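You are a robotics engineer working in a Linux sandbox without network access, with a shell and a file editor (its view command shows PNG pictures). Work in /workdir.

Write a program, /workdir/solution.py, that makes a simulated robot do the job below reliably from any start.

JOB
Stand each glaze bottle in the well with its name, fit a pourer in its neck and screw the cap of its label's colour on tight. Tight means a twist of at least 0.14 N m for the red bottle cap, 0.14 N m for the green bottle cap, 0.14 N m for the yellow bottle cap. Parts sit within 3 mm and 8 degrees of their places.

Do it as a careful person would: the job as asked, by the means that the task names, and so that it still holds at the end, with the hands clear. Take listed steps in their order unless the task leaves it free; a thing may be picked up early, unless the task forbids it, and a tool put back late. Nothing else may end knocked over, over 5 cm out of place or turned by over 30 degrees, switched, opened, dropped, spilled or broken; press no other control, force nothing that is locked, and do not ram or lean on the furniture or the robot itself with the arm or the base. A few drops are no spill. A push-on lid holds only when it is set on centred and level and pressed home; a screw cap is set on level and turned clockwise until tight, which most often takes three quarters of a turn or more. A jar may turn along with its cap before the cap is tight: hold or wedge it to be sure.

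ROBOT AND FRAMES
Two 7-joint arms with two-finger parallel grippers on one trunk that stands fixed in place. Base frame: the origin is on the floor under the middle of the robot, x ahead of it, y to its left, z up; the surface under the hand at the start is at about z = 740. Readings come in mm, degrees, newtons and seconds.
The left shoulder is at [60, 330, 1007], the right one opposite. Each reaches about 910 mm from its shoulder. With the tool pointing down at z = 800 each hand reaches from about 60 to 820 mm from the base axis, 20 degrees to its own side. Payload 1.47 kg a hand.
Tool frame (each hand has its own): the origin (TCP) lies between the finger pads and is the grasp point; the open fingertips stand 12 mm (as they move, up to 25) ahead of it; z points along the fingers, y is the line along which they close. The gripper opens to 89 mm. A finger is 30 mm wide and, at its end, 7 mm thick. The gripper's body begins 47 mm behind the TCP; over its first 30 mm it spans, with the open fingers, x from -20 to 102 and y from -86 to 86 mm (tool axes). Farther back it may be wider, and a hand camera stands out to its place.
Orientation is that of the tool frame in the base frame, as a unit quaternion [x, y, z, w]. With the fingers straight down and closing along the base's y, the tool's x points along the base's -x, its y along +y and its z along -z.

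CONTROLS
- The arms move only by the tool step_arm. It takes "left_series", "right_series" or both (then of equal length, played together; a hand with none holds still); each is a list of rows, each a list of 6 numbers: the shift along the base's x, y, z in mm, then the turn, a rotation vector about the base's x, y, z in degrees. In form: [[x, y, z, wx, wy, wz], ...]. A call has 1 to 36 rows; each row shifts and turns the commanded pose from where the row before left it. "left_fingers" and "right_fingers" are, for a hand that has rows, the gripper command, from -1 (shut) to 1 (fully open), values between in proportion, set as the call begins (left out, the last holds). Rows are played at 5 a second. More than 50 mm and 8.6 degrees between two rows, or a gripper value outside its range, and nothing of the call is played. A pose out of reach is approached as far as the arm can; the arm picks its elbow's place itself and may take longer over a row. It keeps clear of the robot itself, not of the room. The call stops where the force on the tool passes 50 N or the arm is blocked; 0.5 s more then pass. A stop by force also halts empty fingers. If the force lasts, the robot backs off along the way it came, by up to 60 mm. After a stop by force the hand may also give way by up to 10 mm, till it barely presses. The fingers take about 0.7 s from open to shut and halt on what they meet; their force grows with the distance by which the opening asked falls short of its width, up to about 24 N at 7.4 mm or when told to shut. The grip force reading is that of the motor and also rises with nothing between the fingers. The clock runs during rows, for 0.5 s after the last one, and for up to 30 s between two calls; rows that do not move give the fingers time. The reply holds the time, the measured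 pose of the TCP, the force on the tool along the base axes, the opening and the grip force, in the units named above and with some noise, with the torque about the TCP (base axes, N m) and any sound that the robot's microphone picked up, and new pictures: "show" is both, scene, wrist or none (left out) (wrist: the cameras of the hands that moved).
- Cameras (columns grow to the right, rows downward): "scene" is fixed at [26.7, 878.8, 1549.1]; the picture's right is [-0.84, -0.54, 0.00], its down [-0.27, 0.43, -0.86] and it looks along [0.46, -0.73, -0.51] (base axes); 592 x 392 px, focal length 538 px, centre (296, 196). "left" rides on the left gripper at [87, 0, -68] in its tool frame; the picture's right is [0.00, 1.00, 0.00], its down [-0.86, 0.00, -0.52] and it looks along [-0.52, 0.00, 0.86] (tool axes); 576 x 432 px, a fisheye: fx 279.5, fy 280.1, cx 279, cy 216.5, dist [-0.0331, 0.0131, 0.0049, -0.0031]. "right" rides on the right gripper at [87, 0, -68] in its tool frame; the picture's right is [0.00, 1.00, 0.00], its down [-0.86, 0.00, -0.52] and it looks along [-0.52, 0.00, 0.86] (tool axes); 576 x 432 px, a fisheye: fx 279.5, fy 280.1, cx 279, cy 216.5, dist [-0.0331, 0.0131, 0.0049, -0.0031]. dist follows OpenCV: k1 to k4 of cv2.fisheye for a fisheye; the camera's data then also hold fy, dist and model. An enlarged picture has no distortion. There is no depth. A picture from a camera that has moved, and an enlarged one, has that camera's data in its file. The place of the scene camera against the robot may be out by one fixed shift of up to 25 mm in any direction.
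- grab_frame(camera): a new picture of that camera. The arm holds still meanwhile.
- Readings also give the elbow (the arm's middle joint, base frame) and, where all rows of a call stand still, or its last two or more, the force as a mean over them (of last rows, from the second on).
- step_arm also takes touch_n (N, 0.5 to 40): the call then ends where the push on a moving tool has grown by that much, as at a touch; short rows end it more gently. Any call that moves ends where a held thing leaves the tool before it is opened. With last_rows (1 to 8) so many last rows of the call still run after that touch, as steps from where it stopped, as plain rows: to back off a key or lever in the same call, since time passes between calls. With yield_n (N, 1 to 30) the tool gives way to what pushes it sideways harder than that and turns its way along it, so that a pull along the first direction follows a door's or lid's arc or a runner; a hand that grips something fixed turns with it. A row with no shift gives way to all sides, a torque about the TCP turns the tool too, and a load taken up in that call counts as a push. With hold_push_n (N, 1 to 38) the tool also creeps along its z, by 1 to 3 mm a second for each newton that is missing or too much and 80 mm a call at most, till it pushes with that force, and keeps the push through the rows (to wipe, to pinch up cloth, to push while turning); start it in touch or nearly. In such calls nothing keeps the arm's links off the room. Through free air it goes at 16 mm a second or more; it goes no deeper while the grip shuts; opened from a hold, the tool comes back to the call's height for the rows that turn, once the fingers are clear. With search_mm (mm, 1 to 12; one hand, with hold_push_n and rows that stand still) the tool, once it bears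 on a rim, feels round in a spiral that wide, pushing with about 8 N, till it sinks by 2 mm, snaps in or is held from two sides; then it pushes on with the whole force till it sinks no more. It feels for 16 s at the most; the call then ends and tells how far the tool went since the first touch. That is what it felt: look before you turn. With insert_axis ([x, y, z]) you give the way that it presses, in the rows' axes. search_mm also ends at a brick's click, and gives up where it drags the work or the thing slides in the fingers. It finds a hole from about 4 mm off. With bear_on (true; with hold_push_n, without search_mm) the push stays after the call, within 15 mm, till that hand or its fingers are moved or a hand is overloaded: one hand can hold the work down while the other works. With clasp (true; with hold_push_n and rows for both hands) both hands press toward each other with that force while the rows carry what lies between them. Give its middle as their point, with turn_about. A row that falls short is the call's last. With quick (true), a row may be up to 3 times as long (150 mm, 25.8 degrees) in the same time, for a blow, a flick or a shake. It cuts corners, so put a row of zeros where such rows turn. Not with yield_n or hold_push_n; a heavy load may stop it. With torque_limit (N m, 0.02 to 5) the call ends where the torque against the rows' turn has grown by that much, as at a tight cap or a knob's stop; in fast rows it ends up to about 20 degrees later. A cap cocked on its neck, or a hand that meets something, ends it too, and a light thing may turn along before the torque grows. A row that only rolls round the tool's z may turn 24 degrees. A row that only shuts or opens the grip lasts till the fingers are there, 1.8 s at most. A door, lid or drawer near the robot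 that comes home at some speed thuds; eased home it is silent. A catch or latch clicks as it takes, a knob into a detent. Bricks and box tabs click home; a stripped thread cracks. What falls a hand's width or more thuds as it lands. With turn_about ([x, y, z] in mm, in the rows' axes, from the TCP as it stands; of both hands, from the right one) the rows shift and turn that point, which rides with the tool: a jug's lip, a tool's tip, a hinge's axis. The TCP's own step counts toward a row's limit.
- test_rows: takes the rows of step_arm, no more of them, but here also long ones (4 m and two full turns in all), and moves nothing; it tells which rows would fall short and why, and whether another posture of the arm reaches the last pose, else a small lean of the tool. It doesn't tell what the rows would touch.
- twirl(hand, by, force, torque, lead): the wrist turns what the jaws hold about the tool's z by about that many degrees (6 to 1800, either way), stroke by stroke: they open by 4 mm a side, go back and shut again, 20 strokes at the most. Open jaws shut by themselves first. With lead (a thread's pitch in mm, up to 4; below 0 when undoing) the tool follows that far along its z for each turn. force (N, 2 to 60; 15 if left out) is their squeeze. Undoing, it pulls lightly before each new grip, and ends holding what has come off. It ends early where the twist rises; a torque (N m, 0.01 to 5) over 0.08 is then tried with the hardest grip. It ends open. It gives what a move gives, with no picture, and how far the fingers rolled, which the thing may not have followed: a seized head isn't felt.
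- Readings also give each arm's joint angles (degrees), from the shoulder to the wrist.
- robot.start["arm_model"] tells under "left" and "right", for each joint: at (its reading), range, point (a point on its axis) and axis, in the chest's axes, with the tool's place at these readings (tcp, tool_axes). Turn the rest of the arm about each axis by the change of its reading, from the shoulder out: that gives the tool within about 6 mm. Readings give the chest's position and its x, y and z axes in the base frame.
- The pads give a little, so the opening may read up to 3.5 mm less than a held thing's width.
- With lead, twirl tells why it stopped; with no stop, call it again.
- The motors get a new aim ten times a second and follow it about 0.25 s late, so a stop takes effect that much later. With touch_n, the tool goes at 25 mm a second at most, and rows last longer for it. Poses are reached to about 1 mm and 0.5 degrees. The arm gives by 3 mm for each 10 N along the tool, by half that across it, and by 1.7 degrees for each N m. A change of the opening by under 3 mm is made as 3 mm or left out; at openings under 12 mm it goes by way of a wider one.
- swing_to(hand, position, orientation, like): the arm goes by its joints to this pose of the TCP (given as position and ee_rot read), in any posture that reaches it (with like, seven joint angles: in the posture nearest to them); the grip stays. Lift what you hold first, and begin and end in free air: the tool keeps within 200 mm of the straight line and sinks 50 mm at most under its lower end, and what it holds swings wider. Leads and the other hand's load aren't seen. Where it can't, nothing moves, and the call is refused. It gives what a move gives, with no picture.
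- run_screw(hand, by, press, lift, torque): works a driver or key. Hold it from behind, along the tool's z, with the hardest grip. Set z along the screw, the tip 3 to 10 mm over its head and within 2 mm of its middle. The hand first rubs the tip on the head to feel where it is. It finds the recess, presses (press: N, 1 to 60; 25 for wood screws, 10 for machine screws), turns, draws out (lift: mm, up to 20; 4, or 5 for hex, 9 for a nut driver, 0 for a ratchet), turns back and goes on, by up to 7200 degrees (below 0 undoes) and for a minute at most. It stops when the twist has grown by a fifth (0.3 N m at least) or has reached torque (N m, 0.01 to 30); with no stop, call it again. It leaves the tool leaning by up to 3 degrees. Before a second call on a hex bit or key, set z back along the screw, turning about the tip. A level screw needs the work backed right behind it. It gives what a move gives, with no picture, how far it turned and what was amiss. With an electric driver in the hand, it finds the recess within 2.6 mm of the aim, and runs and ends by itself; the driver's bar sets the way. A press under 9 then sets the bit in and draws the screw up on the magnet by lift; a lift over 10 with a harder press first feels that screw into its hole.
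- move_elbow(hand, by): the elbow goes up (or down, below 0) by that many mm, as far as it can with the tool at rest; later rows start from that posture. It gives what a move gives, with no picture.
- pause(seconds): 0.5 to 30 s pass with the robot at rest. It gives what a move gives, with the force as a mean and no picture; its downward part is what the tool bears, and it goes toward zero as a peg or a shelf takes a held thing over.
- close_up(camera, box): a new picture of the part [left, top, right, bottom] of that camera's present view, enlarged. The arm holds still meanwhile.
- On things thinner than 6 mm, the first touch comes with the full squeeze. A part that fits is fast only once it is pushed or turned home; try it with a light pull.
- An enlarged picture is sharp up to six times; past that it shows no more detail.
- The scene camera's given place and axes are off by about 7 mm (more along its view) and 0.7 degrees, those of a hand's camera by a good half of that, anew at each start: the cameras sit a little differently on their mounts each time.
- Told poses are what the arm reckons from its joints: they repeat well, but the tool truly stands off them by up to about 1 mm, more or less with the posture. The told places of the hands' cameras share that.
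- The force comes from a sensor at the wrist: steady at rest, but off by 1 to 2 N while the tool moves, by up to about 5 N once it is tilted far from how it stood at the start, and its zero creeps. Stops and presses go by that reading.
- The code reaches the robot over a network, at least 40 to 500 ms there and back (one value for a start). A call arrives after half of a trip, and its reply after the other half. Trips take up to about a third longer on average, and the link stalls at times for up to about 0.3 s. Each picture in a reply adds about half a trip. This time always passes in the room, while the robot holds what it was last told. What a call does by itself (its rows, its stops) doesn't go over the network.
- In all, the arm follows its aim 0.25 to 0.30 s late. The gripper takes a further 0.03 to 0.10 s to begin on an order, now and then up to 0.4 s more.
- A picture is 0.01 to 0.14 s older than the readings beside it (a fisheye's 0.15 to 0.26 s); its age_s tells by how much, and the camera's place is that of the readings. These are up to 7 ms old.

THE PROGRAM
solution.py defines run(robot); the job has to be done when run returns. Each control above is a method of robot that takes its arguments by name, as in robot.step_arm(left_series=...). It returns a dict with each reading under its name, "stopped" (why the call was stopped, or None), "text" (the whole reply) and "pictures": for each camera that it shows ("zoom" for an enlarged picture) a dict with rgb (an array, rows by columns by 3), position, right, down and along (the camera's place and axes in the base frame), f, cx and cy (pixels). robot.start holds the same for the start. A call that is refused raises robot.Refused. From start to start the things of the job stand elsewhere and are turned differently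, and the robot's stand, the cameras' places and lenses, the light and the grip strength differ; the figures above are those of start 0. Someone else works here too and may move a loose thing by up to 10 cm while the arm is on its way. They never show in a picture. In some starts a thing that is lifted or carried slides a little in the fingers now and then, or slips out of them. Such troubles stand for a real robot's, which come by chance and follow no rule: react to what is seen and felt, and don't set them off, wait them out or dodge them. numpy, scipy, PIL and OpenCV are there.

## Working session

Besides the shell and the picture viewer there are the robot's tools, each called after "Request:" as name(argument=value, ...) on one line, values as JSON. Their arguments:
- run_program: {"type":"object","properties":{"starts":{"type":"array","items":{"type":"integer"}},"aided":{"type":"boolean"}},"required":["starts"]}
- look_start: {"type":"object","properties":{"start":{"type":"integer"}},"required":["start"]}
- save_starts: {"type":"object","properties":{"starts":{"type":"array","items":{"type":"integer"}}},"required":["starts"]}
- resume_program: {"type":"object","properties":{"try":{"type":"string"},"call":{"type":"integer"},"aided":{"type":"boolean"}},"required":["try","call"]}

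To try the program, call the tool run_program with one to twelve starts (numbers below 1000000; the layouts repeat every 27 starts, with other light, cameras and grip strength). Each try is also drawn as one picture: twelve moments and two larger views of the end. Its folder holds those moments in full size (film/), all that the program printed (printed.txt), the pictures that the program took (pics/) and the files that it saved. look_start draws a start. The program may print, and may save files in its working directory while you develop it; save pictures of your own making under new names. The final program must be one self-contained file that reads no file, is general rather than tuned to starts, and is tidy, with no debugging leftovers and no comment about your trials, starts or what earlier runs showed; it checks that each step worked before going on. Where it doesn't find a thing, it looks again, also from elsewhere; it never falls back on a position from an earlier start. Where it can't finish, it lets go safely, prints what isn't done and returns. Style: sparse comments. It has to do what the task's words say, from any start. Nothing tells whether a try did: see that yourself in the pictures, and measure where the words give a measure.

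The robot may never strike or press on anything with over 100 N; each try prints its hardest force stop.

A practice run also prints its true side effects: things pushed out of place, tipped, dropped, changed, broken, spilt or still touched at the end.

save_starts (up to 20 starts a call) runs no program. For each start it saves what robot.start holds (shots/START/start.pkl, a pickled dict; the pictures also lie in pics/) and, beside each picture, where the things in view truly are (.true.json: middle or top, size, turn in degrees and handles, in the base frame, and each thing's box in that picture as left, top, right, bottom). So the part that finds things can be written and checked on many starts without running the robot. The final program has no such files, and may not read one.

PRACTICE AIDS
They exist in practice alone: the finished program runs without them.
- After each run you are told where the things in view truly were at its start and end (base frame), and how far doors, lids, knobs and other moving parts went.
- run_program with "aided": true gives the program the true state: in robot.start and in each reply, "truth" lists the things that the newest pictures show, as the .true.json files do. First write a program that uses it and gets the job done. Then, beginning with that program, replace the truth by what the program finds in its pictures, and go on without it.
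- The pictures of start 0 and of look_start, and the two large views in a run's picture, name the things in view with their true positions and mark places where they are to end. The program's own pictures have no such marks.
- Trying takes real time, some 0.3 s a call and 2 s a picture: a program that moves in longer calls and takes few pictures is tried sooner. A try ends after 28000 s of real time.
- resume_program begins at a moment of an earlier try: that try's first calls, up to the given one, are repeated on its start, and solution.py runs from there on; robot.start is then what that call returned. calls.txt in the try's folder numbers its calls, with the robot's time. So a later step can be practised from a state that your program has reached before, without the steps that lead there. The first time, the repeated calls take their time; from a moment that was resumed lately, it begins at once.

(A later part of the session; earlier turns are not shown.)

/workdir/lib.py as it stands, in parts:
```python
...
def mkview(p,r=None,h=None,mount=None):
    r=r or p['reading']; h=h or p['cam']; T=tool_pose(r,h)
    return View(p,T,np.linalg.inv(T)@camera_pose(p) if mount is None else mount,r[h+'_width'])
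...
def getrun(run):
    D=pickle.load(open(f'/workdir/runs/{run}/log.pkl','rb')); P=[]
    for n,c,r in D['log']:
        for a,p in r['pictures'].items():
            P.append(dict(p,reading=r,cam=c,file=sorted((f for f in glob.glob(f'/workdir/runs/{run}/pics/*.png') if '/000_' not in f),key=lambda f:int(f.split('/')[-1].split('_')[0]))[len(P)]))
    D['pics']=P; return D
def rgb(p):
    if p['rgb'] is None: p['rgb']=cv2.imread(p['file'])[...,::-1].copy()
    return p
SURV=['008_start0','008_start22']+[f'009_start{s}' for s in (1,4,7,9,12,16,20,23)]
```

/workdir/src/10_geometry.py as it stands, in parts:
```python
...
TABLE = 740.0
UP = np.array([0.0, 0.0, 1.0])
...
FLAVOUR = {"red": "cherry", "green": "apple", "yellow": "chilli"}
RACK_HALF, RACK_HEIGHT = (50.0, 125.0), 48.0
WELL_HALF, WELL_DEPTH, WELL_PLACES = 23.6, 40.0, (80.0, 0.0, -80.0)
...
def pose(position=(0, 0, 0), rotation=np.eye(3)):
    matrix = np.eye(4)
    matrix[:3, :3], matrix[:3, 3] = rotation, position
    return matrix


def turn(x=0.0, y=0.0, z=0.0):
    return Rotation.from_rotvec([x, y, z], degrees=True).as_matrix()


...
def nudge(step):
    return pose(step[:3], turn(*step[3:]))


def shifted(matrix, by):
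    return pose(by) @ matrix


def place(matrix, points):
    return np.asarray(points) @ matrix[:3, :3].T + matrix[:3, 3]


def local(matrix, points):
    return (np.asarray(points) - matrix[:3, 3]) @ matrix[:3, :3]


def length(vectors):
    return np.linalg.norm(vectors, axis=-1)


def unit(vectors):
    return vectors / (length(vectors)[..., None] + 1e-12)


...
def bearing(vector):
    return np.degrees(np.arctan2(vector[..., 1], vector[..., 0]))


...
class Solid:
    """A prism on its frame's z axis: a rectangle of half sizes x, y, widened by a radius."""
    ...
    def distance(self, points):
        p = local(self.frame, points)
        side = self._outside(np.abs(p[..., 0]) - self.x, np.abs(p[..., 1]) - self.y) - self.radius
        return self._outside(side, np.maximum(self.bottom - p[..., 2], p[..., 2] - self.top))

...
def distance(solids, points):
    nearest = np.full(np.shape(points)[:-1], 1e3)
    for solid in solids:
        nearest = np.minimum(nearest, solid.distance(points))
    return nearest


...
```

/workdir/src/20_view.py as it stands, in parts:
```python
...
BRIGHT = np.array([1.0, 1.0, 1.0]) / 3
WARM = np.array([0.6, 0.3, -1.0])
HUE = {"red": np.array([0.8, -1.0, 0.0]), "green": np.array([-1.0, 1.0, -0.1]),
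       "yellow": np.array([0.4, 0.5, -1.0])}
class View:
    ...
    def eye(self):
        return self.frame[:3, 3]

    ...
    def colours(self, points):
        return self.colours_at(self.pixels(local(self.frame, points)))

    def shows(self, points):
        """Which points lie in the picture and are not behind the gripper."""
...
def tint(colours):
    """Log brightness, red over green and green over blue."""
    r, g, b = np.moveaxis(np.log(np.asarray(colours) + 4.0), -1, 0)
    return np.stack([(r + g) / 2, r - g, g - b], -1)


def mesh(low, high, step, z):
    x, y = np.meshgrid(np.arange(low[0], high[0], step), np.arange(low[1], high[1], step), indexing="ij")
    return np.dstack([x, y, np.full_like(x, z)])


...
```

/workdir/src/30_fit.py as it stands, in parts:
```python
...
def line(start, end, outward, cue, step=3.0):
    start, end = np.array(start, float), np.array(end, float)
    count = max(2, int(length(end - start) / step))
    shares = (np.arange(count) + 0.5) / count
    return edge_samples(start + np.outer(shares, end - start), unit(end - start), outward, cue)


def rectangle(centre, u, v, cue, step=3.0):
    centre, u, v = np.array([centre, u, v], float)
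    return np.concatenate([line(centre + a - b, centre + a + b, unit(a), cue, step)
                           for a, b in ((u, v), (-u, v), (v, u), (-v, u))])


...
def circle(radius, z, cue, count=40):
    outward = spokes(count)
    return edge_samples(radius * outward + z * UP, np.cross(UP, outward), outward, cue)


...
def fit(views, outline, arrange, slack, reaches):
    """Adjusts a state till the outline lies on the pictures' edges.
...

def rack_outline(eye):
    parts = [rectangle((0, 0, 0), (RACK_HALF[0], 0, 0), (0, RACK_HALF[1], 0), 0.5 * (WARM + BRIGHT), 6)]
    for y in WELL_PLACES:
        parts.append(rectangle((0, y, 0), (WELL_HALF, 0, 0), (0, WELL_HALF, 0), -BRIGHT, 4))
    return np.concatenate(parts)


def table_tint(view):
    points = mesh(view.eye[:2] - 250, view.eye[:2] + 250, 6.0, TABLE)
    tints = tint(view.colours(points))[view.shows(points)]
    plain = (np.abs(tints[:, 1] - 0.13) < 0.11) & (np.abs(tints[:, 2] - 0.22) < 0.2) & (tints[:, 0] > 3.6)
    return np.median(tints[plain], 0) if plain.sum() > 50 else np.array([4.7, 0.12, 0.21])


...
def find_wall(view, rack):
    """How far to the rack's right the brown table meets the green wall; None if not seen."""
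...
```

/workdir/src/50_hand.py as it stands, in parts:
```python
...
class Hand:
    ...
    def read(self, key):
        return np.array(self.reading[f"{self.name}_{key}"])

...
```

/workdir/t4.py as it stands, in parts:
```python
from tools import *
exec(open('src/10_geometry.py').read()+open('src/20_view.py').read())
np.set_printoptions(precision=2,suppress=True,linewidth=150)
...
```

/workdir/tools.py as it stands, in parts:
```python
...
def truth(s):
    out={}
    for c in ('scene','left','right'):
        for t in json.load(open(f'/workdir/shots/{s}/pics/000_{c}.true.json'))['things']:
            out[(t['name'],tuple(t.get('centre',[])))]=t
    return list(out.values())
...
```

View /workdir/tmp/a.png

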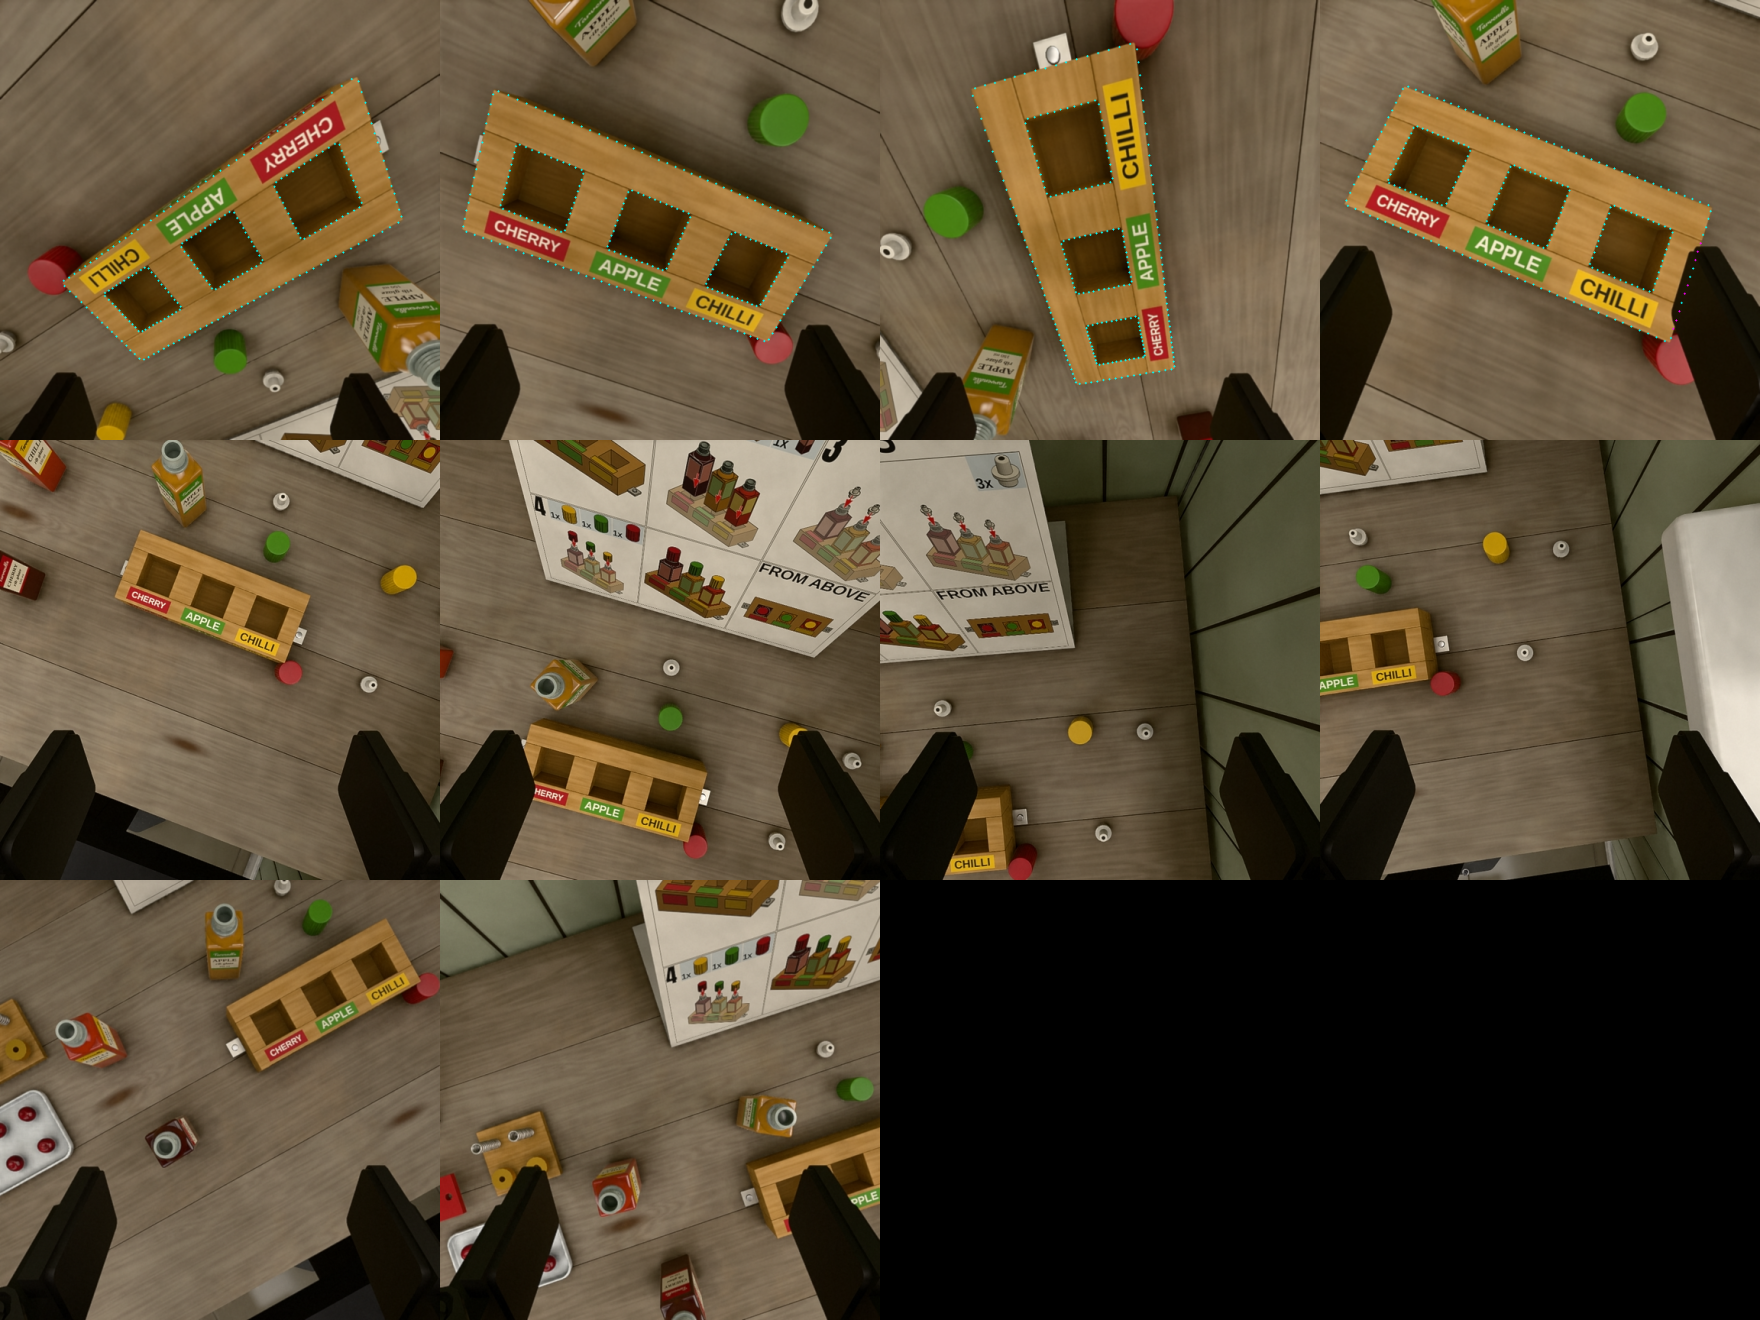

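```bash
cd /workdir; python3 - <<'E'
s=open('src/30_fit.py').read()
a=s.index("def rack_outline"); b=s.index("def table_tint")
s=s[:a]+'''def facing(edges, eye):
    """Which edge samples have the eye on their outer side."""
    return np.sum((eye - edges[:, 0]) * edges[:, 2], 1) > 0


def rack_outline(eye):
    border = rectangle((0, 0, 0), (RACK_HALF[0], 0, 0), (0, RACK_HALF[1], 0), WARM, 6)
    wells = [rectangle((0, y, 0), (WELL_HALF, 0, 0), (0, WELL_HALF, 0), -BRIGHT) for y in WELL_PLACES]
    return np.concatenate([border[~facing(border, eye)], *wells])


'''+s[b:]
s+='''

def find_leaflet(views, rack):
    """The pose of the middle of the leaflet's lower front edge; None if not seen."""
    step = 3.0
    points = place(rack, mesh((100, -380), (460, 380), step, -RACK_HEIGHT))
    shown = np.array([view.shows(points) for view in views])
    white = np.array([blueness(tint(view.colours(points)) - table_tint(view)) > 0.25 for view in views])
    white = (((white & shown).sum(0) + 0.05) / (shown.sum(0) + 0.1)).astype(np.float32)
    window = mesh((-90, -246), (91, 247), step, 0.0)
    best = (0.4, None)
    for yaw in np.arange(-15, 15.1, 1.0):
        x, y, _ = np.moveaxis(window @ turn(z=yaw), -1, 0)
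        sheet = (x > 0) & (x < 12) & (np.abs(y) < LEAFLET_HALF)
        around = (x > -12) & (x < 12) & (np.abs(y) < LEAFLET_HALF + 25) & ~sheet
        score = cv2.filter2D(white, -1, (sheet / sheet.sum() - around / around.sum()).astype(np.float32))
        if score.max() > best[0]:
            best = (score.max(), pose(points[np.unravel_index(score.argmax(), score.shape)],
                                      rack[:3, :3] @ turn(z=yaw)))
    return best[1]
'''
open('src/30_fit.py','w').write(s)
s=open('src/20_view.py').read()
s=s.replace('''def mesh(''','''def blueness(tints):
    return tints @ (1.0, -0.5, -1.0)


def mesh(''')
open('src/20_view.py','w').write(s)
s=open('src/10_geometry.py').read()
s=s.replace("(50.0, 125.0), 48.0","(50.0, 125.0), 46.0").replace("-80.0)\n","-80.0)\nLEAFLET_HALF = 210.0\n")
open('src/10_geometry.py','w').write(s)
E
cat > src/40_parts.py <<'E'


# ---------------------------------------------------------------- the parts
# A part's frame is at the middle of its foot, with z toward its top.

def flanks(radius, bottom, top, cue, eye):
    """The two lines along which a cylinder's side turns out of sight."""
    spread = np.degrees(np.arccos(min(radius / length(eye[:2]), 1.0)))
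    sides = [turn(z=bearing(eye) + sign * spread)[:, 0] for sign in (-1, 1)]
    edges = np.concatenate([line(radius * s + bottom * UP, radius * s + top * UP, s, cue, 2) for s in sides])
    return edges if length(eye[:2]) > radius + 0.2 * abs(eye[2]) else edges[:0]


def bottle_outline(colour, eye):
    hue = HUE[colour]
    shoulder = rectangle((0, 0, 97), (22.8, 0, 0), (0, 22.8, 0), BODY_CUE[colour])
    parts = [circle(9.0, 128, -BRIGHT, 60), shoulder[~facing(shoulder, eye)]]
    for normal in np.r_[np.eye(3)[:2], -np.eye(3)[:2]]:
        face, across = 23.2 * normal, 19.0 * np.cross(UP, normal)
        if unit(eye - face - 70 * UP) @ normal > 0.15:
            parts.append(rectangle(face + 60.3 * UP, across, 15.8 * UP, (-0.3, 0.3, 0.8), 2.5))
            band = rectangle(face + 84.5 * UP, across, 8.5 * UP, hue, 2.5)
            parts.append(band[band[:, 2, 2] > -0.5])
    return np.concatenate(parts)


def pourer_outline(colour, eye):
    return np.concatenate([circle(2.75, 24, -BRIGHT, 30), circle(11.9, 11, BRIGHT, 60)])


def cap_outline(colour, eye):
    top, foot = circle(16.8, 34.4, HUE[colour], 60), circle(16.9, 0, HUE[colour], 60)
    return np.concatenate([top[~facing(top, eye)], foot[facing(foot, eye)],
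                           flanks(16.9, 0, 34, HUE[colour], eye)])


BODY_CUE = {"red": np.array([0.2, -0.8, 0.0]), "green": WARM, "yellow": HUE["red"]}


@dataclass(frozen=True)
class Kind:
    name: str
    outline: object
    prisms: tuple

    @property
    def height(self):
        return self.prisms[-1][-1]


BOTTLE = Kind("bottle", bottle_outline,
              ((21, 21, 2, 0, 98), (0, 0, 19, 98, 107), (0, 0, 15, 107, 113), (0, 0, 12, 113, 128)))
POURER = Kind("pourer", pourer_outline, ((0, 0, 8.5, 0, 8), (0, 0, 12, 8, 11), (0, 0, 6, 11, 24)))
CAP = Kind("cap", cap_outline, ((0, 0, 17, 0, 35),))


@dataclass(eq=False)
class Part:
    kind: Kind
    colour: str
    frame: np.ndarray

    @property
    def middle(self):
        return place(self.frame, self.kind.height / 2 * UP)

    def solids(self):
        return [Solid(self.frame, *prism) for prism in self.kind.prisms]

    def outline(self, eye):
        """The edges that the part itself does not hide from the eye."""
        edges = self.kind.outline(self.colour, eye)
        sight = edges[:, :1] + unit(eye - edges[:, :1]) * np.arange(3, 60, 2.0)[:, None]
        own = [Solid(np.eye(4), *prism) for prism in self.kind.prisms]
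        return edges[distance(own, sight).min(1) > -0.4]

    def fit_upright(self, view, reach=4.0):
        """Refines where the part stands; returns the share of its outline that was found."""
        start, square = self.frame, self.kind is BOTTLE
        self.frame, share = fit([view], self.outline, lambda state: start @ nudge(state),
                                (reach, reach, 0.1, 0.01, 0.01, 10 if square else 0.01),
                                (reach, 0.6 * reach, 1.5, 1.2, 1.2))
        return share


def ring_means(image, inner, outer, step, sectors=1):
    """The image's mean over each sector of a ring around every pixel."""
    count = int(np.ceil(outer / step))
    offsets = mesh((-count, -count), (count + 1, count + 1), 1.0, 0.0) * step
    ring = (length(offsets) >= inner) & (length(offsets) <= outer)
    sector = (bearing(offsets) % 360 * sectors / 360).astype(int)
    masks = [(ring & (sector == k)).astype(np.float32) for k in range(sectors)]
    return np.array([cv2.filter2D(image.astype(np.float32), -1, mask / mask.sum()) for mask in masks])


def hue_masks(tints):
    _, red, yellow = np.moveaxis(tints, -1, 0)
    return {"red": (red > 0.45) & (yellow < 0.2), "green": (red < -0.3) & (yellow > 0.15),
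            "yellow": (yellow > 1.15) & (np.abs(red - 0.1) < 0.17)}


def sightings(view, kind, centre, radius):
    """Upright parts of this kind that the view seems to show near the centre, the likeliest first."""
    step = 1.5
    level = TABLE + (13 if kind is POURER else kind.height)
    points = mesh(centre[:2] - radius - 25, centre[:2] + radius + 25, step, level)
    tints = tint(view.colours(points)) - table_tint(view)
    blue = blueness(tints)
    if kind is CAP:
        scores = {colour: ring_means(mask, 0, 14, step)[0] - ring_means(mask, 19, 24, step)[0] - 0.45
                  for colour, mask in hue_masks(tints).items()}
    elif kind is POURER:
        around = np.sort(ring_means(blue, 17, 22, step, 6), 0)
        dye = ring_means(np.abs(tints[..., 1] + 0.08), 0, 10, step)[0]
        scores = {None: ring_means(blue, 3, 10.5, step)[0] - np.maximum(around[-1], -0.6) - dye - 0.12}
    else:
        rim = ring_means(blue - 1.5 * np.maximum(tints[..., 1], -0.17), 9.7, 11.6, step, 6).min(0)
        bore = ring_means(blue + 2 * np.abs(tints[..., 1] + 0.2), 0, 7.5, step)[0]
        scores = {None: np.minimum(rim - bore - 0.25, rim + 0.1)}
    shown = view.shows(points) & (length(points[..., :2] - centre[:2]) < radius)
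    found = []
    for colour, score in scores.items():
        peaks = (score > 0) & (score == ndimage.maximum_filter(score, 21)) & shown
        found += [(value, Part(kind, colour, pose((*point[:2], TABLE))))
                  for value, point in zip(score[peaks], points[peaks])]
    return [(v, part) for v, part in sorted(found, key=lambda entry: -entry[0])]
E
cat > t9.py <<'E'
from lib import *
import time
for run in SURV:
    D=getrun(run); s=int(run.split('start')[1]); T=truth(s)
    V=[]
    for i,p in enumerate(D['pics']):
        if i in (4,5,10,11,12,13): V.append(mkview(rgb(p),mount=shifted(D['keep'][p['cam']][0],(0,0,2))))
    rack=D['keep']['right'][1]; t0=time.time()
    L=find_leaflet(V,rack); print(run,'leaflet',place(L,(96.5,0,0)).round(),bearing(L[:3,0]).round(),[find_wall(v,rack) for v in V[4:]])
    for kind in (BOTTLE,POURER,CAP):
        TT=[t for t in T if t['name'].endswith(kind.name)]; hits=[[] for t in TT]; fp=[]
        for v in V:
            for sc,p in sightings(v,kind,v.eye,280 if kind is not BOTTLE else 230):
                d=[length(p.middle[:2]-t['centre'][:2]) for t in TT]
                if min(d)<12: hits[np.argmin(d)].append(f'{sc:.2f}/{min(d):.0f}')
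                else:
                    l=local(L,p.middle)
                    if not (l[0]>0 and abs(l[1])<210): fp.append(f'{sc:.2f}@{local(rack,p.middle)[:2].round().astype(int)}')
        print('  ',kind.name,' | '.join(' '.join(h) for h in hits),'  FP',*fp)
print(time.time()-t0)
E
python3 t9.py
```

```text
008_start0 leaflet [870. -56. 742.] 0.0 [np.float64(422.0), np.float64(420.0)]
   bottle 0.80/2 0.75/2 | 0.67/1 0.85/2 | 0.61/1 0.97/2   FP
   pourer 0.49/2 0.44/8 0.54/2 | 0.61/6 0.51/2 0.61/2 0.64/5 | 0.56/3 0.33/1 0.50/2   FP 0.62@[  1 137] 0.35@[113 265] 0.29@[ -4 430] 0.27@[-95 -13] 0.25@[-112  -64] 0.24@[-113  -11] 0.20@[ 80 430] 0.02@[-35 -10] 0.01@[ 14 109] 0.44@[ 35 429] 0.27@[  8 141] 0.18@[ 68 260] 0.16@[ 59 425] 0.15@[204 432] 0.06@[ -5 108] 0.05@[204 497] 0.49@[194 -89] 0.41@[  -1 -137] 0.22@[-102   -3] 0.14@[201 -55] 0.58@[   4 -137] 0.19@[182 -77] 0.35@[   6 -139] 0.20@[168 -20] 0.75@[  -1 -139] 0.20@[   1 -102]
   cap 0.41/4 0.41/5 0.34/7 0.55/1 0.55/2 0.55/2 0.55/0 0.55/1 0.55/2 0.54/4 | 0.30/4 0.30/3 0.55/2 0.55/2 0.55/1 | 0.38/9 0.53/6 0.31/6   FP 0.13@[  5 442] 0.13@[  7 440] 0.13@[  7 442] 0.13@[  8 440] 0.13@[  8 442] 0.13@[  8 443] 0.13@[ 10 439] 0.13@[ 10 440] 0.13@[ 10 442] 0.13@[ 11 439] 0.13@[ 11 440] 0.13@[ 11 442] 0.11@[ 58 443] 0.11@[ 58 445] 0.11@[ 59 442] 0.11@[ 59 443] 0.11@[ 59 445] 0.11@[ 61 442] 0.11@[ 61 443] 0.11@[ 61 445] 0.11@[ 62 440] 0.11@[ 62 442] 0.11@[ 62 443] 0.11@[ 64 442] 0.39@[153 413] 0.03@[-41 -98] 0.03@[-44 -64] 0.44@[ 108 -110] 0.11@[  51 -124] 0.12@[-7 -3] 0.08@[-38 -57] 0.03@[-41 -91]
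008_start22 leaflet [1030. -163.  742.] -0.0 [np.float64(420.0), np.float64(422.0)]
   bottle 0.72/1 0.87/2 | 0.70/2 1.06/3 0.92/2 | 0.86/2 0.72/2   FP
   pourer 0.57/1 0.37/4 0.45/0 | 0.52/3 0.45/2 0.50/2 0.54/1 | 0.52/3 0.85/0 0.43/2 0.33/3   FP 0.73@[ -3 138] 0.25@[ 69 337] 0.24@[-11 429] 0.20@[ 72 431] 0.10@[-124   74] 0.01@[-30  -8] 0.47@[  9 327] 0.42@[  4 138] 0.30@[ 74 430] 0.07@[ -8 108] 0.44@[   1 -138] 0.25@[  88 -220] 0.22@[-109  120] 0.03@[-29  10] 0.02@[  70 -180] 0.64@[   7 -137] 0.14@[  46 -180] 0.08@[  2 139] 0.39@[  10 -138] 0.84@[   3 -140] 0.19@[  11 -101] 0.17@[  73 -158] 0.13@[  47 -188] 0.05@[ -19 -101]
   cap 0.53/2 0.53/3 0.55/3 0.55/3 | 0.34/4 0.55/4 0.55/5 0.30/1 | 0.30/3 0.30/3 0.55/3   FP 0.09@[ -3 441] 0.09@[ -2 440] 0.09@[ -2 441] 0.09@[  0 438] 0.09@[  0 440] 0.09@[  0 441] 0.09@[  0 443] 0.09@[  1 438] 0.09@[  1 440] 0.09@[  1 441] 0.09@[  3 438] 0.09@[  3 440] 0.09@[  3 441] 0.09@[  4 438] 0.09@[  4 440] 0.08@[ 49 443] 0.08@[ 49 444] 0.08@[ 51 441] 0.08@[ 51 443] 0.08@[ 51 444] 0.08@[ 52 441] 0.08@[ 52 443] 0.08@[ 54 440] 0.08@[ 54 441] 0.08@[ 54 443] 0.08@[ 55 440] 0.08@[ 55 441] 0.13@[  9 440] 0.13@[  9 441] 0.13@[ 11 438] 0.13@[ 11 440] 0.13@[ 11 441] 0.13@[ 12 438] 0.13@[ 12 440] 0.13@[ 12 441] 0.13@[ 12 443] 0.13@[ 14 440] 0.13@[ 14 441] 0.13@[ 14 443] 0.13@[ 15 440] 0.13@[ 15 441] 0.13@[ 15 443] 0.00@[ 60 440] 0.00@[ 60 441] 0.00@[ 60 443] 0.00@[ 62 440] 0.00@[ 62 442] 0.00@[ 62 443] 0.00@[ 62 445] 0.00@[ 62 446] 0.00@[ 63 440] 0.00@[ 63 442] 0.00@[ 63 443] 0.00@[ 63 445] 0.00@[ 63 446] 0.00@[ 65 442] 0.00@[ 65 443] 0.00@[ 65 445] 0.00@[ 65 446] 0.00@[ 66 442] 0.00@[ 66 443] 0.00@[ 66 445] 0.00@[ 68 443] 0.00@[ 68 445] 0.08@[-31 -97] 0.01@[-34 -64] 0.01@[-33 -64] 0.13@[-41 -96] 0.08@[-40 -62] 0.52@[ -11 -301] 0.10@[  54 -121] 0.03@[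  47 -169] 0.08@[-34 -90] 0.06@[-34 -57] 0.04@[ -26 -130] 0.02@[  33 -130]
009_start1 leaflet [ 864. -197.  742.] 2.0 [np.float64(420.0), np.float64(420.0)]
   bottle 0.87/1 | 0.75/1 0.18/0 0.84/1 | 0.67/1 0.92/1   FP
   pourer 0.68/4 0.69/4 | 0.44/3 0.46/9 0.63/4 | 0.61/8 0.53/4 0.40/0 0.49/3   FP 0.90@[ -2 139] 0.39@[141 172] 0.31@[184 180] 0.24@[ 49 267] 0.21@[ 72 433] 0.07@[-134  205] 0.03@[ 12 109] 0.02@[-30  -8] 0.60@[  3 140] 0.46@[134 175] 0.19@[  1 259] 0.18@[196 435] 0.12@[ 68 432] 0.05@[ -3 109] 0.42@[  -2 -137] 0.02@[-156  220] 0.58@[   3 -137] 0.42@[150 186] 0.26@[118 237] 0.39@[   7 -137] 0.80@[   2 -138] 0.15@[  14 -100]
   cap 0.51/5 0.51/4 0.55/2 0.55/3 0.55/4 0.55/1 0.55/1 0.47/4 | 0.31/2 0.31/3 0.54/5 0.54/5 | 0.30/8 0.40/3 0.47/6   FP 0.14@[  3 441] 0.14@[  4 441] 0.14@[  4 442] 0.14@[  6 441] 0.11@[ 50 444] 0.11@[ 50 446] 0.11@[ 50 447] 0.11@[ 52 444] 0.11@[ 52 446] 0.11@[ 52 447] 0.11@[ 53 443] 0.11@[ 53 444] 0.11@[ 53 446] 0.11@[ 55 443] 0.11@[ 55 444] 0.11@[ 55 446] 0.11@[ 56 443] 0.11@[ 56 444] 0.13@[ 13 440] 0.13@[ 14 442] 0.27@[  10 -302] 0.00@[-37 -97] 0.09@[-45 -97] 0.09@[-42 -97] 0.05@[-45 -62] 0.02@[ 55 -96] 0.09@[-36 -54] 0.06@[-36 -89] 0.03@[  29 -127] 0.02@[-35  -6]
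009_start4 leaflet [918. -32. 741.] 2.0 [np.float64(424.0), np.float64(420.0)]
   bottle 0.64/1 | 0.94/1 1.03/1 | 0.90/1 0.85/1   FP 0.02@[  92 -404] 0.03@[  -5 -429]
   pourer 0.68/4 0.65/1 | 0.73/2 | 0.12/5 0.54/3 0.17/6 0.25/3   FP 0.74@[ -1 138] 0.51@[154 107] 0.31@[ -2 430] 0.21@[ 82 430] 0.12@[177 245] 0.11@[183 200] 0.35@[  5 141] 0.27@[206 430] 0.26@[126  70] 0.24@[ -1 432] 0.19@[163 217] 0.15@[150 -17] 0.15@[ -7 110] 0.08@[206 496] 0.54@[142   8] 0.48@[  -1 -136] 0.37@[191  -2] 0.12@[162  85] 0.64@[   5 -139] 0.60@[136 -12] 0.32@[143 121] 0.50@[   5 -143] 0.77@[  -2 -140] 0.20@[  13 -101] 0.03@[ -29 -102]
   cap 0.34/2 0.54/1 0.53/2 0.33/2 0.33/2 | 0.53/1 | 0.24/11 0.50/1   FP 0.14@[  7 441] 0.14@[  7 442] 0.14@[  8 441] 0.14@[  8 442] 0.14@[ 10 439] 0.14@[ 10 441] 0.14@[ 10 442] 0.14@[ 11 439] 0.14@[ 11 441] 0.14@[ 11 442] 0.14@[ 13 439] 0.14@[ 13 441] 0.12@[ 59 442] 0.12@[ 59 443] 0.12@[ 59 445] 0.12@[ 61 442] 0.12@[ 61 443] 0.12@[ 61 445] 0.12@[ 62 440] 0.12@[ 62 442] 0.12@[ 62 443] 0.12@[ 62 445] 0.12@[ 64 440] 0.12@[ 64 442] 0.12@[ 64 443] 0.12@[ 65 440] 0.12@[ 65 442] 0.09@[178 225] 0.05@[-39 -69] 0.41@[154 462] 0.30@[154 411] 0.11@[-37 -97] 0.01@[-33 -63] 0.15@[-43 -98] 0.13@[ 2 69] 0.10@[  7 -75] 0.06@[ 6 -9] 0.05@[-43 -67] 0.30@[ -64 -243] 0.30@[ -63 -243] 0.06@[  39 -131] 0.08@[-35 -91] 0.07@[-35 -57] 0.05@[ -34 -129] 0.03@[  28 -129] 0.02@[-38  -9]
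009_start7 leaflet [930. -63. 742.] 0.0 [np.float64(424.0), np.float64(424.0)]
   bottle 0.52/1 0.76/2 | 0.63/2 0.70/1 0.97/3 | 0.66/1 0.88/3   FP 0.05@[  88 -409] 0.05@[-134 -430] 0.04@[-200 -407] 0.00@[  -5 -428]
   pourer 0.59/2 0.52/3 0.32/4 0.42/4 | 0.70/1 0.52/3 | 0.64/3 0.56/1 0.54/4   FP 0.88@[ -2 139] 0.33@[114 149] 0.29@[154 124] 0.22@[ -6 430] 0.19@[  9 226] 0.18@[ 78 430] 0.01@[-34  -9] 0.00@[ 12 109] 0.60@[  5 140] 0.55@[103 132] 0.39@[ 29 426] 0.31@[215  68] 0.23@[205 436] 0.22@[ -2 429] 0.13@[-38 218] 0.07@[ -5 108] 0.06@[205 496] 0.40@[  -2 -137] 0.18@[127 135] 0.06@[  1 143] 0.01@[-28  10] 0.54@[   4 -140] 0.44@[211 120] 0.23@[103 179] 0.06@[  8 136] 0.46@[   6 -142] 0.26@[  26 -104] 0.83@[  -3 -142] 0.20@[   0 -103] 0.07@[ -27 -103]
   cap 0.30/1 0.43/1 0.55/2 0.55/3 0.55/2 0.49/3 | 0.29/3 0.31/4 0.55/3 0.55/2 0.55/1 | 0.33/4 0.55/4 0.55/2 0.55/4 0.55/3 0.55/4   FP 0.11@[  3 441] 0.11@[  4 439] 0.11@[  4 441] 0.11@[  4 442] 0.11@[  6 438] 0.11@[  6 439] 0.11@[  6 441] 0.11@[  6 442] 0.11@[  7 438] 0.11@[  7 439] 0.11@[  7 441] 0.11@[  9 438] 0.11@[  9 439] 0.11@[  9 441] 0.11@[ 10 439] 0.09@[ 54 444] 0.09@[ 55 442] 0.09@[ 55 444] 0.09@[ 55 445] 0.09@[ 57 441] 0.09@[ 57 442] 0.09@[ 57 444] 0.09@[ 57 445] 0.09@[ 58 441] 0.09@[ 58 442] 0.09@[ 58 444] 0.09@[ 60 439] 0.09@[ 60 441] 0.09@[ 60 442] 0.09@[ 60 444] 0.09@[ 61 441] 0.09@[ 61 442] 0.33@[134  -2] 0.10@[-36 -96] 0.00@[-36 -63] 0.14@[-44 -99] 0.06@[-44 -66] 0.01@[-44  64] 0.01@[-43  64] 0.32@[133 -36] 0.32@[134 -36] 0.00@[  48 -127] 0.00@[  48 -126] 0.10@[-39 -88] 0.05@[-39 -61] 0.00@[ -34 -131]
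009_start9 leaflet [ 922. -148.  743.] -0.0 [np.float64(428.0), np.float64(422.0)]
   bottle 0.85/1 | 0.68/1 0.95/1 0.80/1 | 0.92/1 0.67/2   FP
   pourer 0.48/4 0.53/3 | 0.45/2 0.47/5 0.66/2 0.35/4 | 0.66/3 0.45/2 0.66/1   FP 0.75@[  0 137] 0.47@[123  95] 0.47@[113  79] 0.30@[ -2 429] 0.23@[ 82 427] 0.21@[160  57] 0.18@[-69 287] 0.18@[135 326] 0.03@[ 13 108] 0.48@[ 74 321] 0.43@[ 33 428] 0.42@[  6 140] 0.24@[106  63] 0.20@[ -6 109] 0.18@[205 429] 0.01@[104  30] 0.47@[  -2 -138] 0.23@[138  84] 0.62@[   3 -141] 0.29@[106 113] 0.39@[   2 -143] 0.11@[  36 -441] 0.84@[  -5 -140] 0.12@[  -1 -101] 0.08@[-219 -440]
   cap 0.55/1 0.55/4 0.55/3 0.55/3 0.55/2 | 0.30/4 0.30/4 0.34/3 0.55/2 0.30/4 | 0.33/7 0.34/7   FP 0.27@[ 93 -41] 0.14@[  9 440] 0.14@[  9 441] 0.14@[ 10 438] 0.14@[ 10 440] 0.14@[ 10 441] 0.14@[ 12 438] 0.14@[ 12 440] 0.14@[ 12 441] 0.14@[ 13 438] 0.14@[ 13 440] 0.14@[ 15 438] 0.12@[ 60 442] 0.12@[ 60 444] 0.12@[ 61 441] 0.12@[ 61 442] 0.12@[ 61 444] 0.12@[ 63 439] 0.12@[ 63 441] 0.12@[ 63 442] 0.12@[ 64 439] 0.12@[ 64 441] 0.12@[ 64 442] 0.12@[ 66 439] 0.12@[ 66 441] 0.02@[153  90] 0.33@[ 131 -228] 0.04@[  53 -106] 0.04@[ -45 -100] 0.08@[  47 -127] 0.08@[  47 -126] 0.05@[  53 -108] 0.09@[  24 -129] 0.07@[ -24 -128] 0.06@[-41 -57] 0.03@[-40 -92]
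009_start12 leaflet [927. -64. 742.] -0.0 [np.float64(422.0), np.float64(420.0)]
   bottle 0.70/1 0.86/1 | 0.86/3 0.91/1 0.76/1 | 0.66/1   FP
   pourer 0.45/3 0.45/1 0.43/2 0.33/3 | 0.75/3 0.57/1 | 0.44/3 0.55/2   FP 0.77@[ -1 137] 0.33@[ -5 430] 0.25@[ 79 430] 0.22@[ 52 257] 0.13@[127  38] 0.04@[ 11 109] 0.36@[ 26 427] 0.36@[  4 141] 0.29@[90 -5] 0.26@[169 -50] 0.18@[202 432] 0.17@[  4 261] 0.14@[ -6 109] 0.01@[87 39] 0.01@[102 -38] 0.58@[121  27] 0.51@[154 -47] 0.43@[   0 -137] 0.29@[158  54] 0.81@[154 -39] 0.57@[   5 -136] 0.51@[100  45] 0.50@[151 -39] 0.36@[   7 -141] 0.19@[  78 -440] 0.16@[  36 -440] 0.84@[   0 -139] 0.25@[-160 -439] 0.24@[-185 -439] 0.18@[   9 -102] 0.14@[-257 -441] 0.02@[ -28 -102]
   cap 0.55/3 0.55/1 0.55/1 0.55/1 0.55/3 0.55/2 0.55/3 0.54/1 0.54/1 | 0.30/4 0.55/1 0.55/2 0.55/2 0.55/3 0.55/3 | 0.32/4 0.33/7 0.33/8 0.48/5   FP 0.16@[  5 440] 0.16@[  5 442] 0.16@[  7 439] 0.16@[  7 440] 0.16@[  7 442] 0.16@[  8 439] 0.16@[  8 440] 0.16@[  8 442] 0.16@[ 10 439] 0.16@[ 10 440] 0.13@[ 56 443] 0.13@[ 56 445] 0.13@[ 58 442] 0.13@[ 58 443] 0.13@[ 58 445] 0.13@[ 59 440] 0.13@[ 59 442] 0.13@[ 59 443] 0.13@[ 59 445] 0.13@[ 61 440] 0.13@[ 61 442] 0.13@[ 61 443] 0.13@[ 62 440] 0.13@[ 62 442] 0.19@[  68 -186] 0.08@[-44 -97] 0.08@[-41 -97] 0.03@[-44 -63] 0.01@[  37 -129] 0.27@[ 216 -256] 0.07@[ -31 -129] 0.06@[-37 -91] 0.05@[-37 -55] 0.04@[  30 -129]
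009_start16 leaflet [932. -66. 742.] 1.0 [np.float64(422.0), np.float64(422.0)]
   bottle 0.84/0 | 0.84/1 0.79/2 | 0.68/1 0.78/2   FP 0.05@[  53 -425]
   pourer 0.70/2 0.56/1 0.59/4 | 0.51/2 0.49/2 0.45/2 0.65/2 | 0.77/3 0.59/6   FP 0.80@[ -3 137] 0.33@[ 94 270] 0.21@[-11 428] 0.21@[ 72 431] 0.17@[ -5 302] 0.03@[ 65 243] 0.02@[-32  -8] 0.02@[182 275] 0.38@[  5 140] 0.35@[ 70 428] 0.35@[165 298] 0.34@[ 32 431] 0.31@[-64 294] 0.23@[ 40 251] 0.22@[197 441] 0.15@[-10 108] 0.46@[  -1 -138] 0.06@[-30  11] 0.68@[   6 -136] 0.41@[   9 -142] 0.07@[  23 -101] 0.83@[   3 -139] 0.18@[   5 -100] 0.04@[ -26 -102]
   cap 0.39/2 0.55/1 0.55/2 0.55/2 0.55/2 0.55/4 | 0.33/5 0.43/1 | 0.31/2 0.50/8 0.22/12 0.31/5   FP 0.10@[ -2 439] 0.10@[ -2 440] 0.10@[ -2 442] 0.10@[  0 439] 0.10@[  0 440] 0.10@[  0 442] 0.10@[  1 437] 0.10@[  1 439] 0.10@[  1 440] 0.10@[  1 442] 0.10@[  3 438] 0.10@[  3 439] 0.10@[  3 441] 0.10@[  4 439] 0.10@[  4 441] 0.10@[  6 439] 0.08@[ 49 442] 0.08@[ 49 444] 0.08@[ 49 445] 0.08@[ 51 441] 0.08@[ 51 442] 0.08@[ 50 444] 0.08@[ 50 445] 0.08@[ 52 441] 0.08@[ 52 442] 0.08@[ 52 444] 0.08@[ 52 445] 0.08@[ 54 439] 0.08@[ 54 441] 0.08@[ 54 442] 0.08@[ 53 444] 0.08@[ 55 439] 0.08@[ 55 441] 0.08@[ 55 442] 0.08@[ 55 444] 0.08@[ 57 441] 0.05@[-36 -74] 0.49@[147 412] 0.09@[-36 -93] 0.09@[-34 -96] 0.09@[-34 -94] 0.09@[-33 -66] 0.04@[-7 83] 0.13@[-42 -95] 0.13@[-39 -95] 0.12@[-43 -67] 0.12@[-43 -65] 0.12@[-43 -64] 0.12@[-40 -67] 0.12@[-40 -65] 0.12@[-40 -64] 0.07@[ 55 -99] 0.20@[  54 -122] 0.16@[ 19 -81] 0.09@[-35 -62] 0.07@[  31 -130] 0.07@[  31 -129] 0.05@[ -30 -129] 0.03@[-32 -90]
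009_start20 leaflet [928.  55. 742.] -0.0 [np.float64(422.0), np.float64(420.0)]
   bottle 0.68/0 0.79/1 0.90/1 | 0.78/1 0.85/1 | 0.73/1 0.93/2   FP
   pourer 0.76/2 0.73/1 | 0.46/3 0.45/3 0.34/2 0.47/3 | 0.54/3 0.53/2   FP 0.62@[ -2 139] 0.49@[182 112] 0.26@[130 181] 0.25@[ -5 431] 0.24@[ 80 331] 0.22@[ 77 430] 0.01@[ 14 110] 0.00@[ 49 296] 0.46@[ 85 181] 0.41@[174 102] 0.36@[ 17 327] 0.31@[  4 141] 0.21@[ 79 432] 0.21@[ 47 435] 0.13@[202 432] 0.11@[ -9 111] 0.39@[  -3 -138] 0.55@[   4 -138] 0.34@[177 153] 0.28@[106 189] 0.45@[  37 -437] 0.36@[   5 -142] 0.27@[  26 -104] 0.17@[ 113 -506] 0.78@[  -2 -141] 0.25@[-264 -438] 0.19@[   3 -102] 0.18@[-220 -439] 0.02@[ -24 -102]
   cap 0.31/4 0.45/5 0.39/4 0.54/2 | 0.47/3 0.33/3 | 0.37/7 0.29/0   FP 0.15@[  4 442] 0.15@[  4 443] 0.15@[  5 442] 0.15@[  5 443] 0.15@[  7 440] 0.15@[  7 442] 0.15@[  7 443] 0.15@[  8 440] 0.15@[  8 442] 0.15@[  8 443] 0.15@[ 10 440] 0.15@[ 10 442] 0.13@[ 56 443] 0.13@[ 56 445] 0.13@[ 56 446] 0.13@[ 58 443] 0.13@[ 58 445] 0.13@[ 58 446] 0.13@[ 59 442] 0.13@[ 59 443] 0.13@[ 59 445] 0.13@[ 61 442] 0.13@[ 61 443] 0.13@[ 61 445] 0.12@[ 98 193] 0.02@[-37 -15] 0.00@[-37 102] 0.00@[-36 102] 0.26@[  27 -198] 0.12@[-42  66] 0.02@[-38  -9]
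009_start23 leaflet [ 927. -214.  741.] -0.0 [np.float64(422.0), np.float64(420.0)]
   bottle 0.91/1 0.89/1 | 0.91/0 1.03/2 | 0.74/2 0.78/1   FP 0.02@[  -4 -428]
   pourer 0.55/0 0.46/1 0.36/3 0.56/1 | 0.44/2 0.57/1 0.47/4 0.47/1 | 0.31/2 0.77/3 0.21/2   FP 0.85@[ -3 137] 0.52@[126  42] 0.23@[ 60 252] 0.19@[ 76 429] 0.01@[ 11 107] 0.00@[-33 -11] 0.53@[  5 137] 0.27@[ 77 428] 0.24@[202 429] 0.24@[ -4 428] 0.21@[114  20] 0.13@[ 14 245] 0.40@[  -1 -138] 0.07@[155  42] 0.59@[   4 -138] 0.44@[122  69] 0.24@[  5 144] 0.09@[205 -81] 0.32@[   6 -142] 0.31@[192 -27] 0.10@[235 -63] 0.09@[  41 -435] 0.69@[   0 -140] 0.17@[   3 -103] 0.03@[ -27 -104]
   cap 0.53/3 0.55/3 0.55/1 0.55/1 | 0.29/4 0.31/3 0.55/2 0.55/1 0.55/2 | 0.46/0   FP 0.08@[ 52 442] 0.08@[ 52 444] 0.08@[ 54 441] 0.08@[ 54 442] 0.08@[ 54 444] 0.08@[ 55 439] 0.08@[ 55 441] 0.08@[ 55 442] 0.08@[ 55 444] 0.08@[ 57 439] 0.08@[ 57 441] 0.08@[ 57 442] 0.08@[ 57 444] 0.08@[ 58 439] 0.08@[ 58 441] 0.08@[ 58 442] 0.08@[ 60 439] 0.08@[ 60 441] 0.50@[151 410] 0.08@[ 13 440] 0.08@[ 14 438] 0.08@[ 14 440] 0.08@[ 14 441] 0.08@[ 16 437] 0.08@[ 16 438] 0.08@[ 16 440] 0.08@[ 16 441] 0.08@[ 17 437] 0.08@[ 17 438] 0.08@[ 17 440] 0.08@[ 17 441] 0.08@[ 17 443] 0.08@[ 19 438] 0.08@[ 19 440] 0.08@[ 19 441] 0.08@[ 19 443] 0.08@[ 20 440] 0.08@[ 20 441] 0.06@[ 65 440] 0.06@[ 65 441] 0.06@[ 65 443] 0.06@[ 65 444] 0.06@[ 67 440] 0.06@[ 67 441] 0.06@[ 67 443] 0.06@[ 67 444] 0.06@[ 68 438] 0.06@[ 68 440] 0.06@[ 68 441] 0.06@[ 68 443] 0.06@[ 68 444] 0.06@[ 68 446] 0.06@[ 70 440] 0.06@[ 70 441] 0.06@[ 70 443] 0.06@[ 70 444] 0.06@[ 70 446] 0.06@[ 71 440] 0.06@[ 71 441] 0.06@[ 71 443] 0.06@[ 71 444] 0.06@[ 73 441] 0.06@[ 73 443] 0.27@[ -24 -293] 0.23@[ 5 10] 0.08@[-1 79] 0.08@[ 52 -73] 0.04@[  56 -117] 0.02@[208 -61] 0.09@[-38 -58] 0.06@[ 16 -82] 0.03@[-35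 -92]
1.3962583541870117
```

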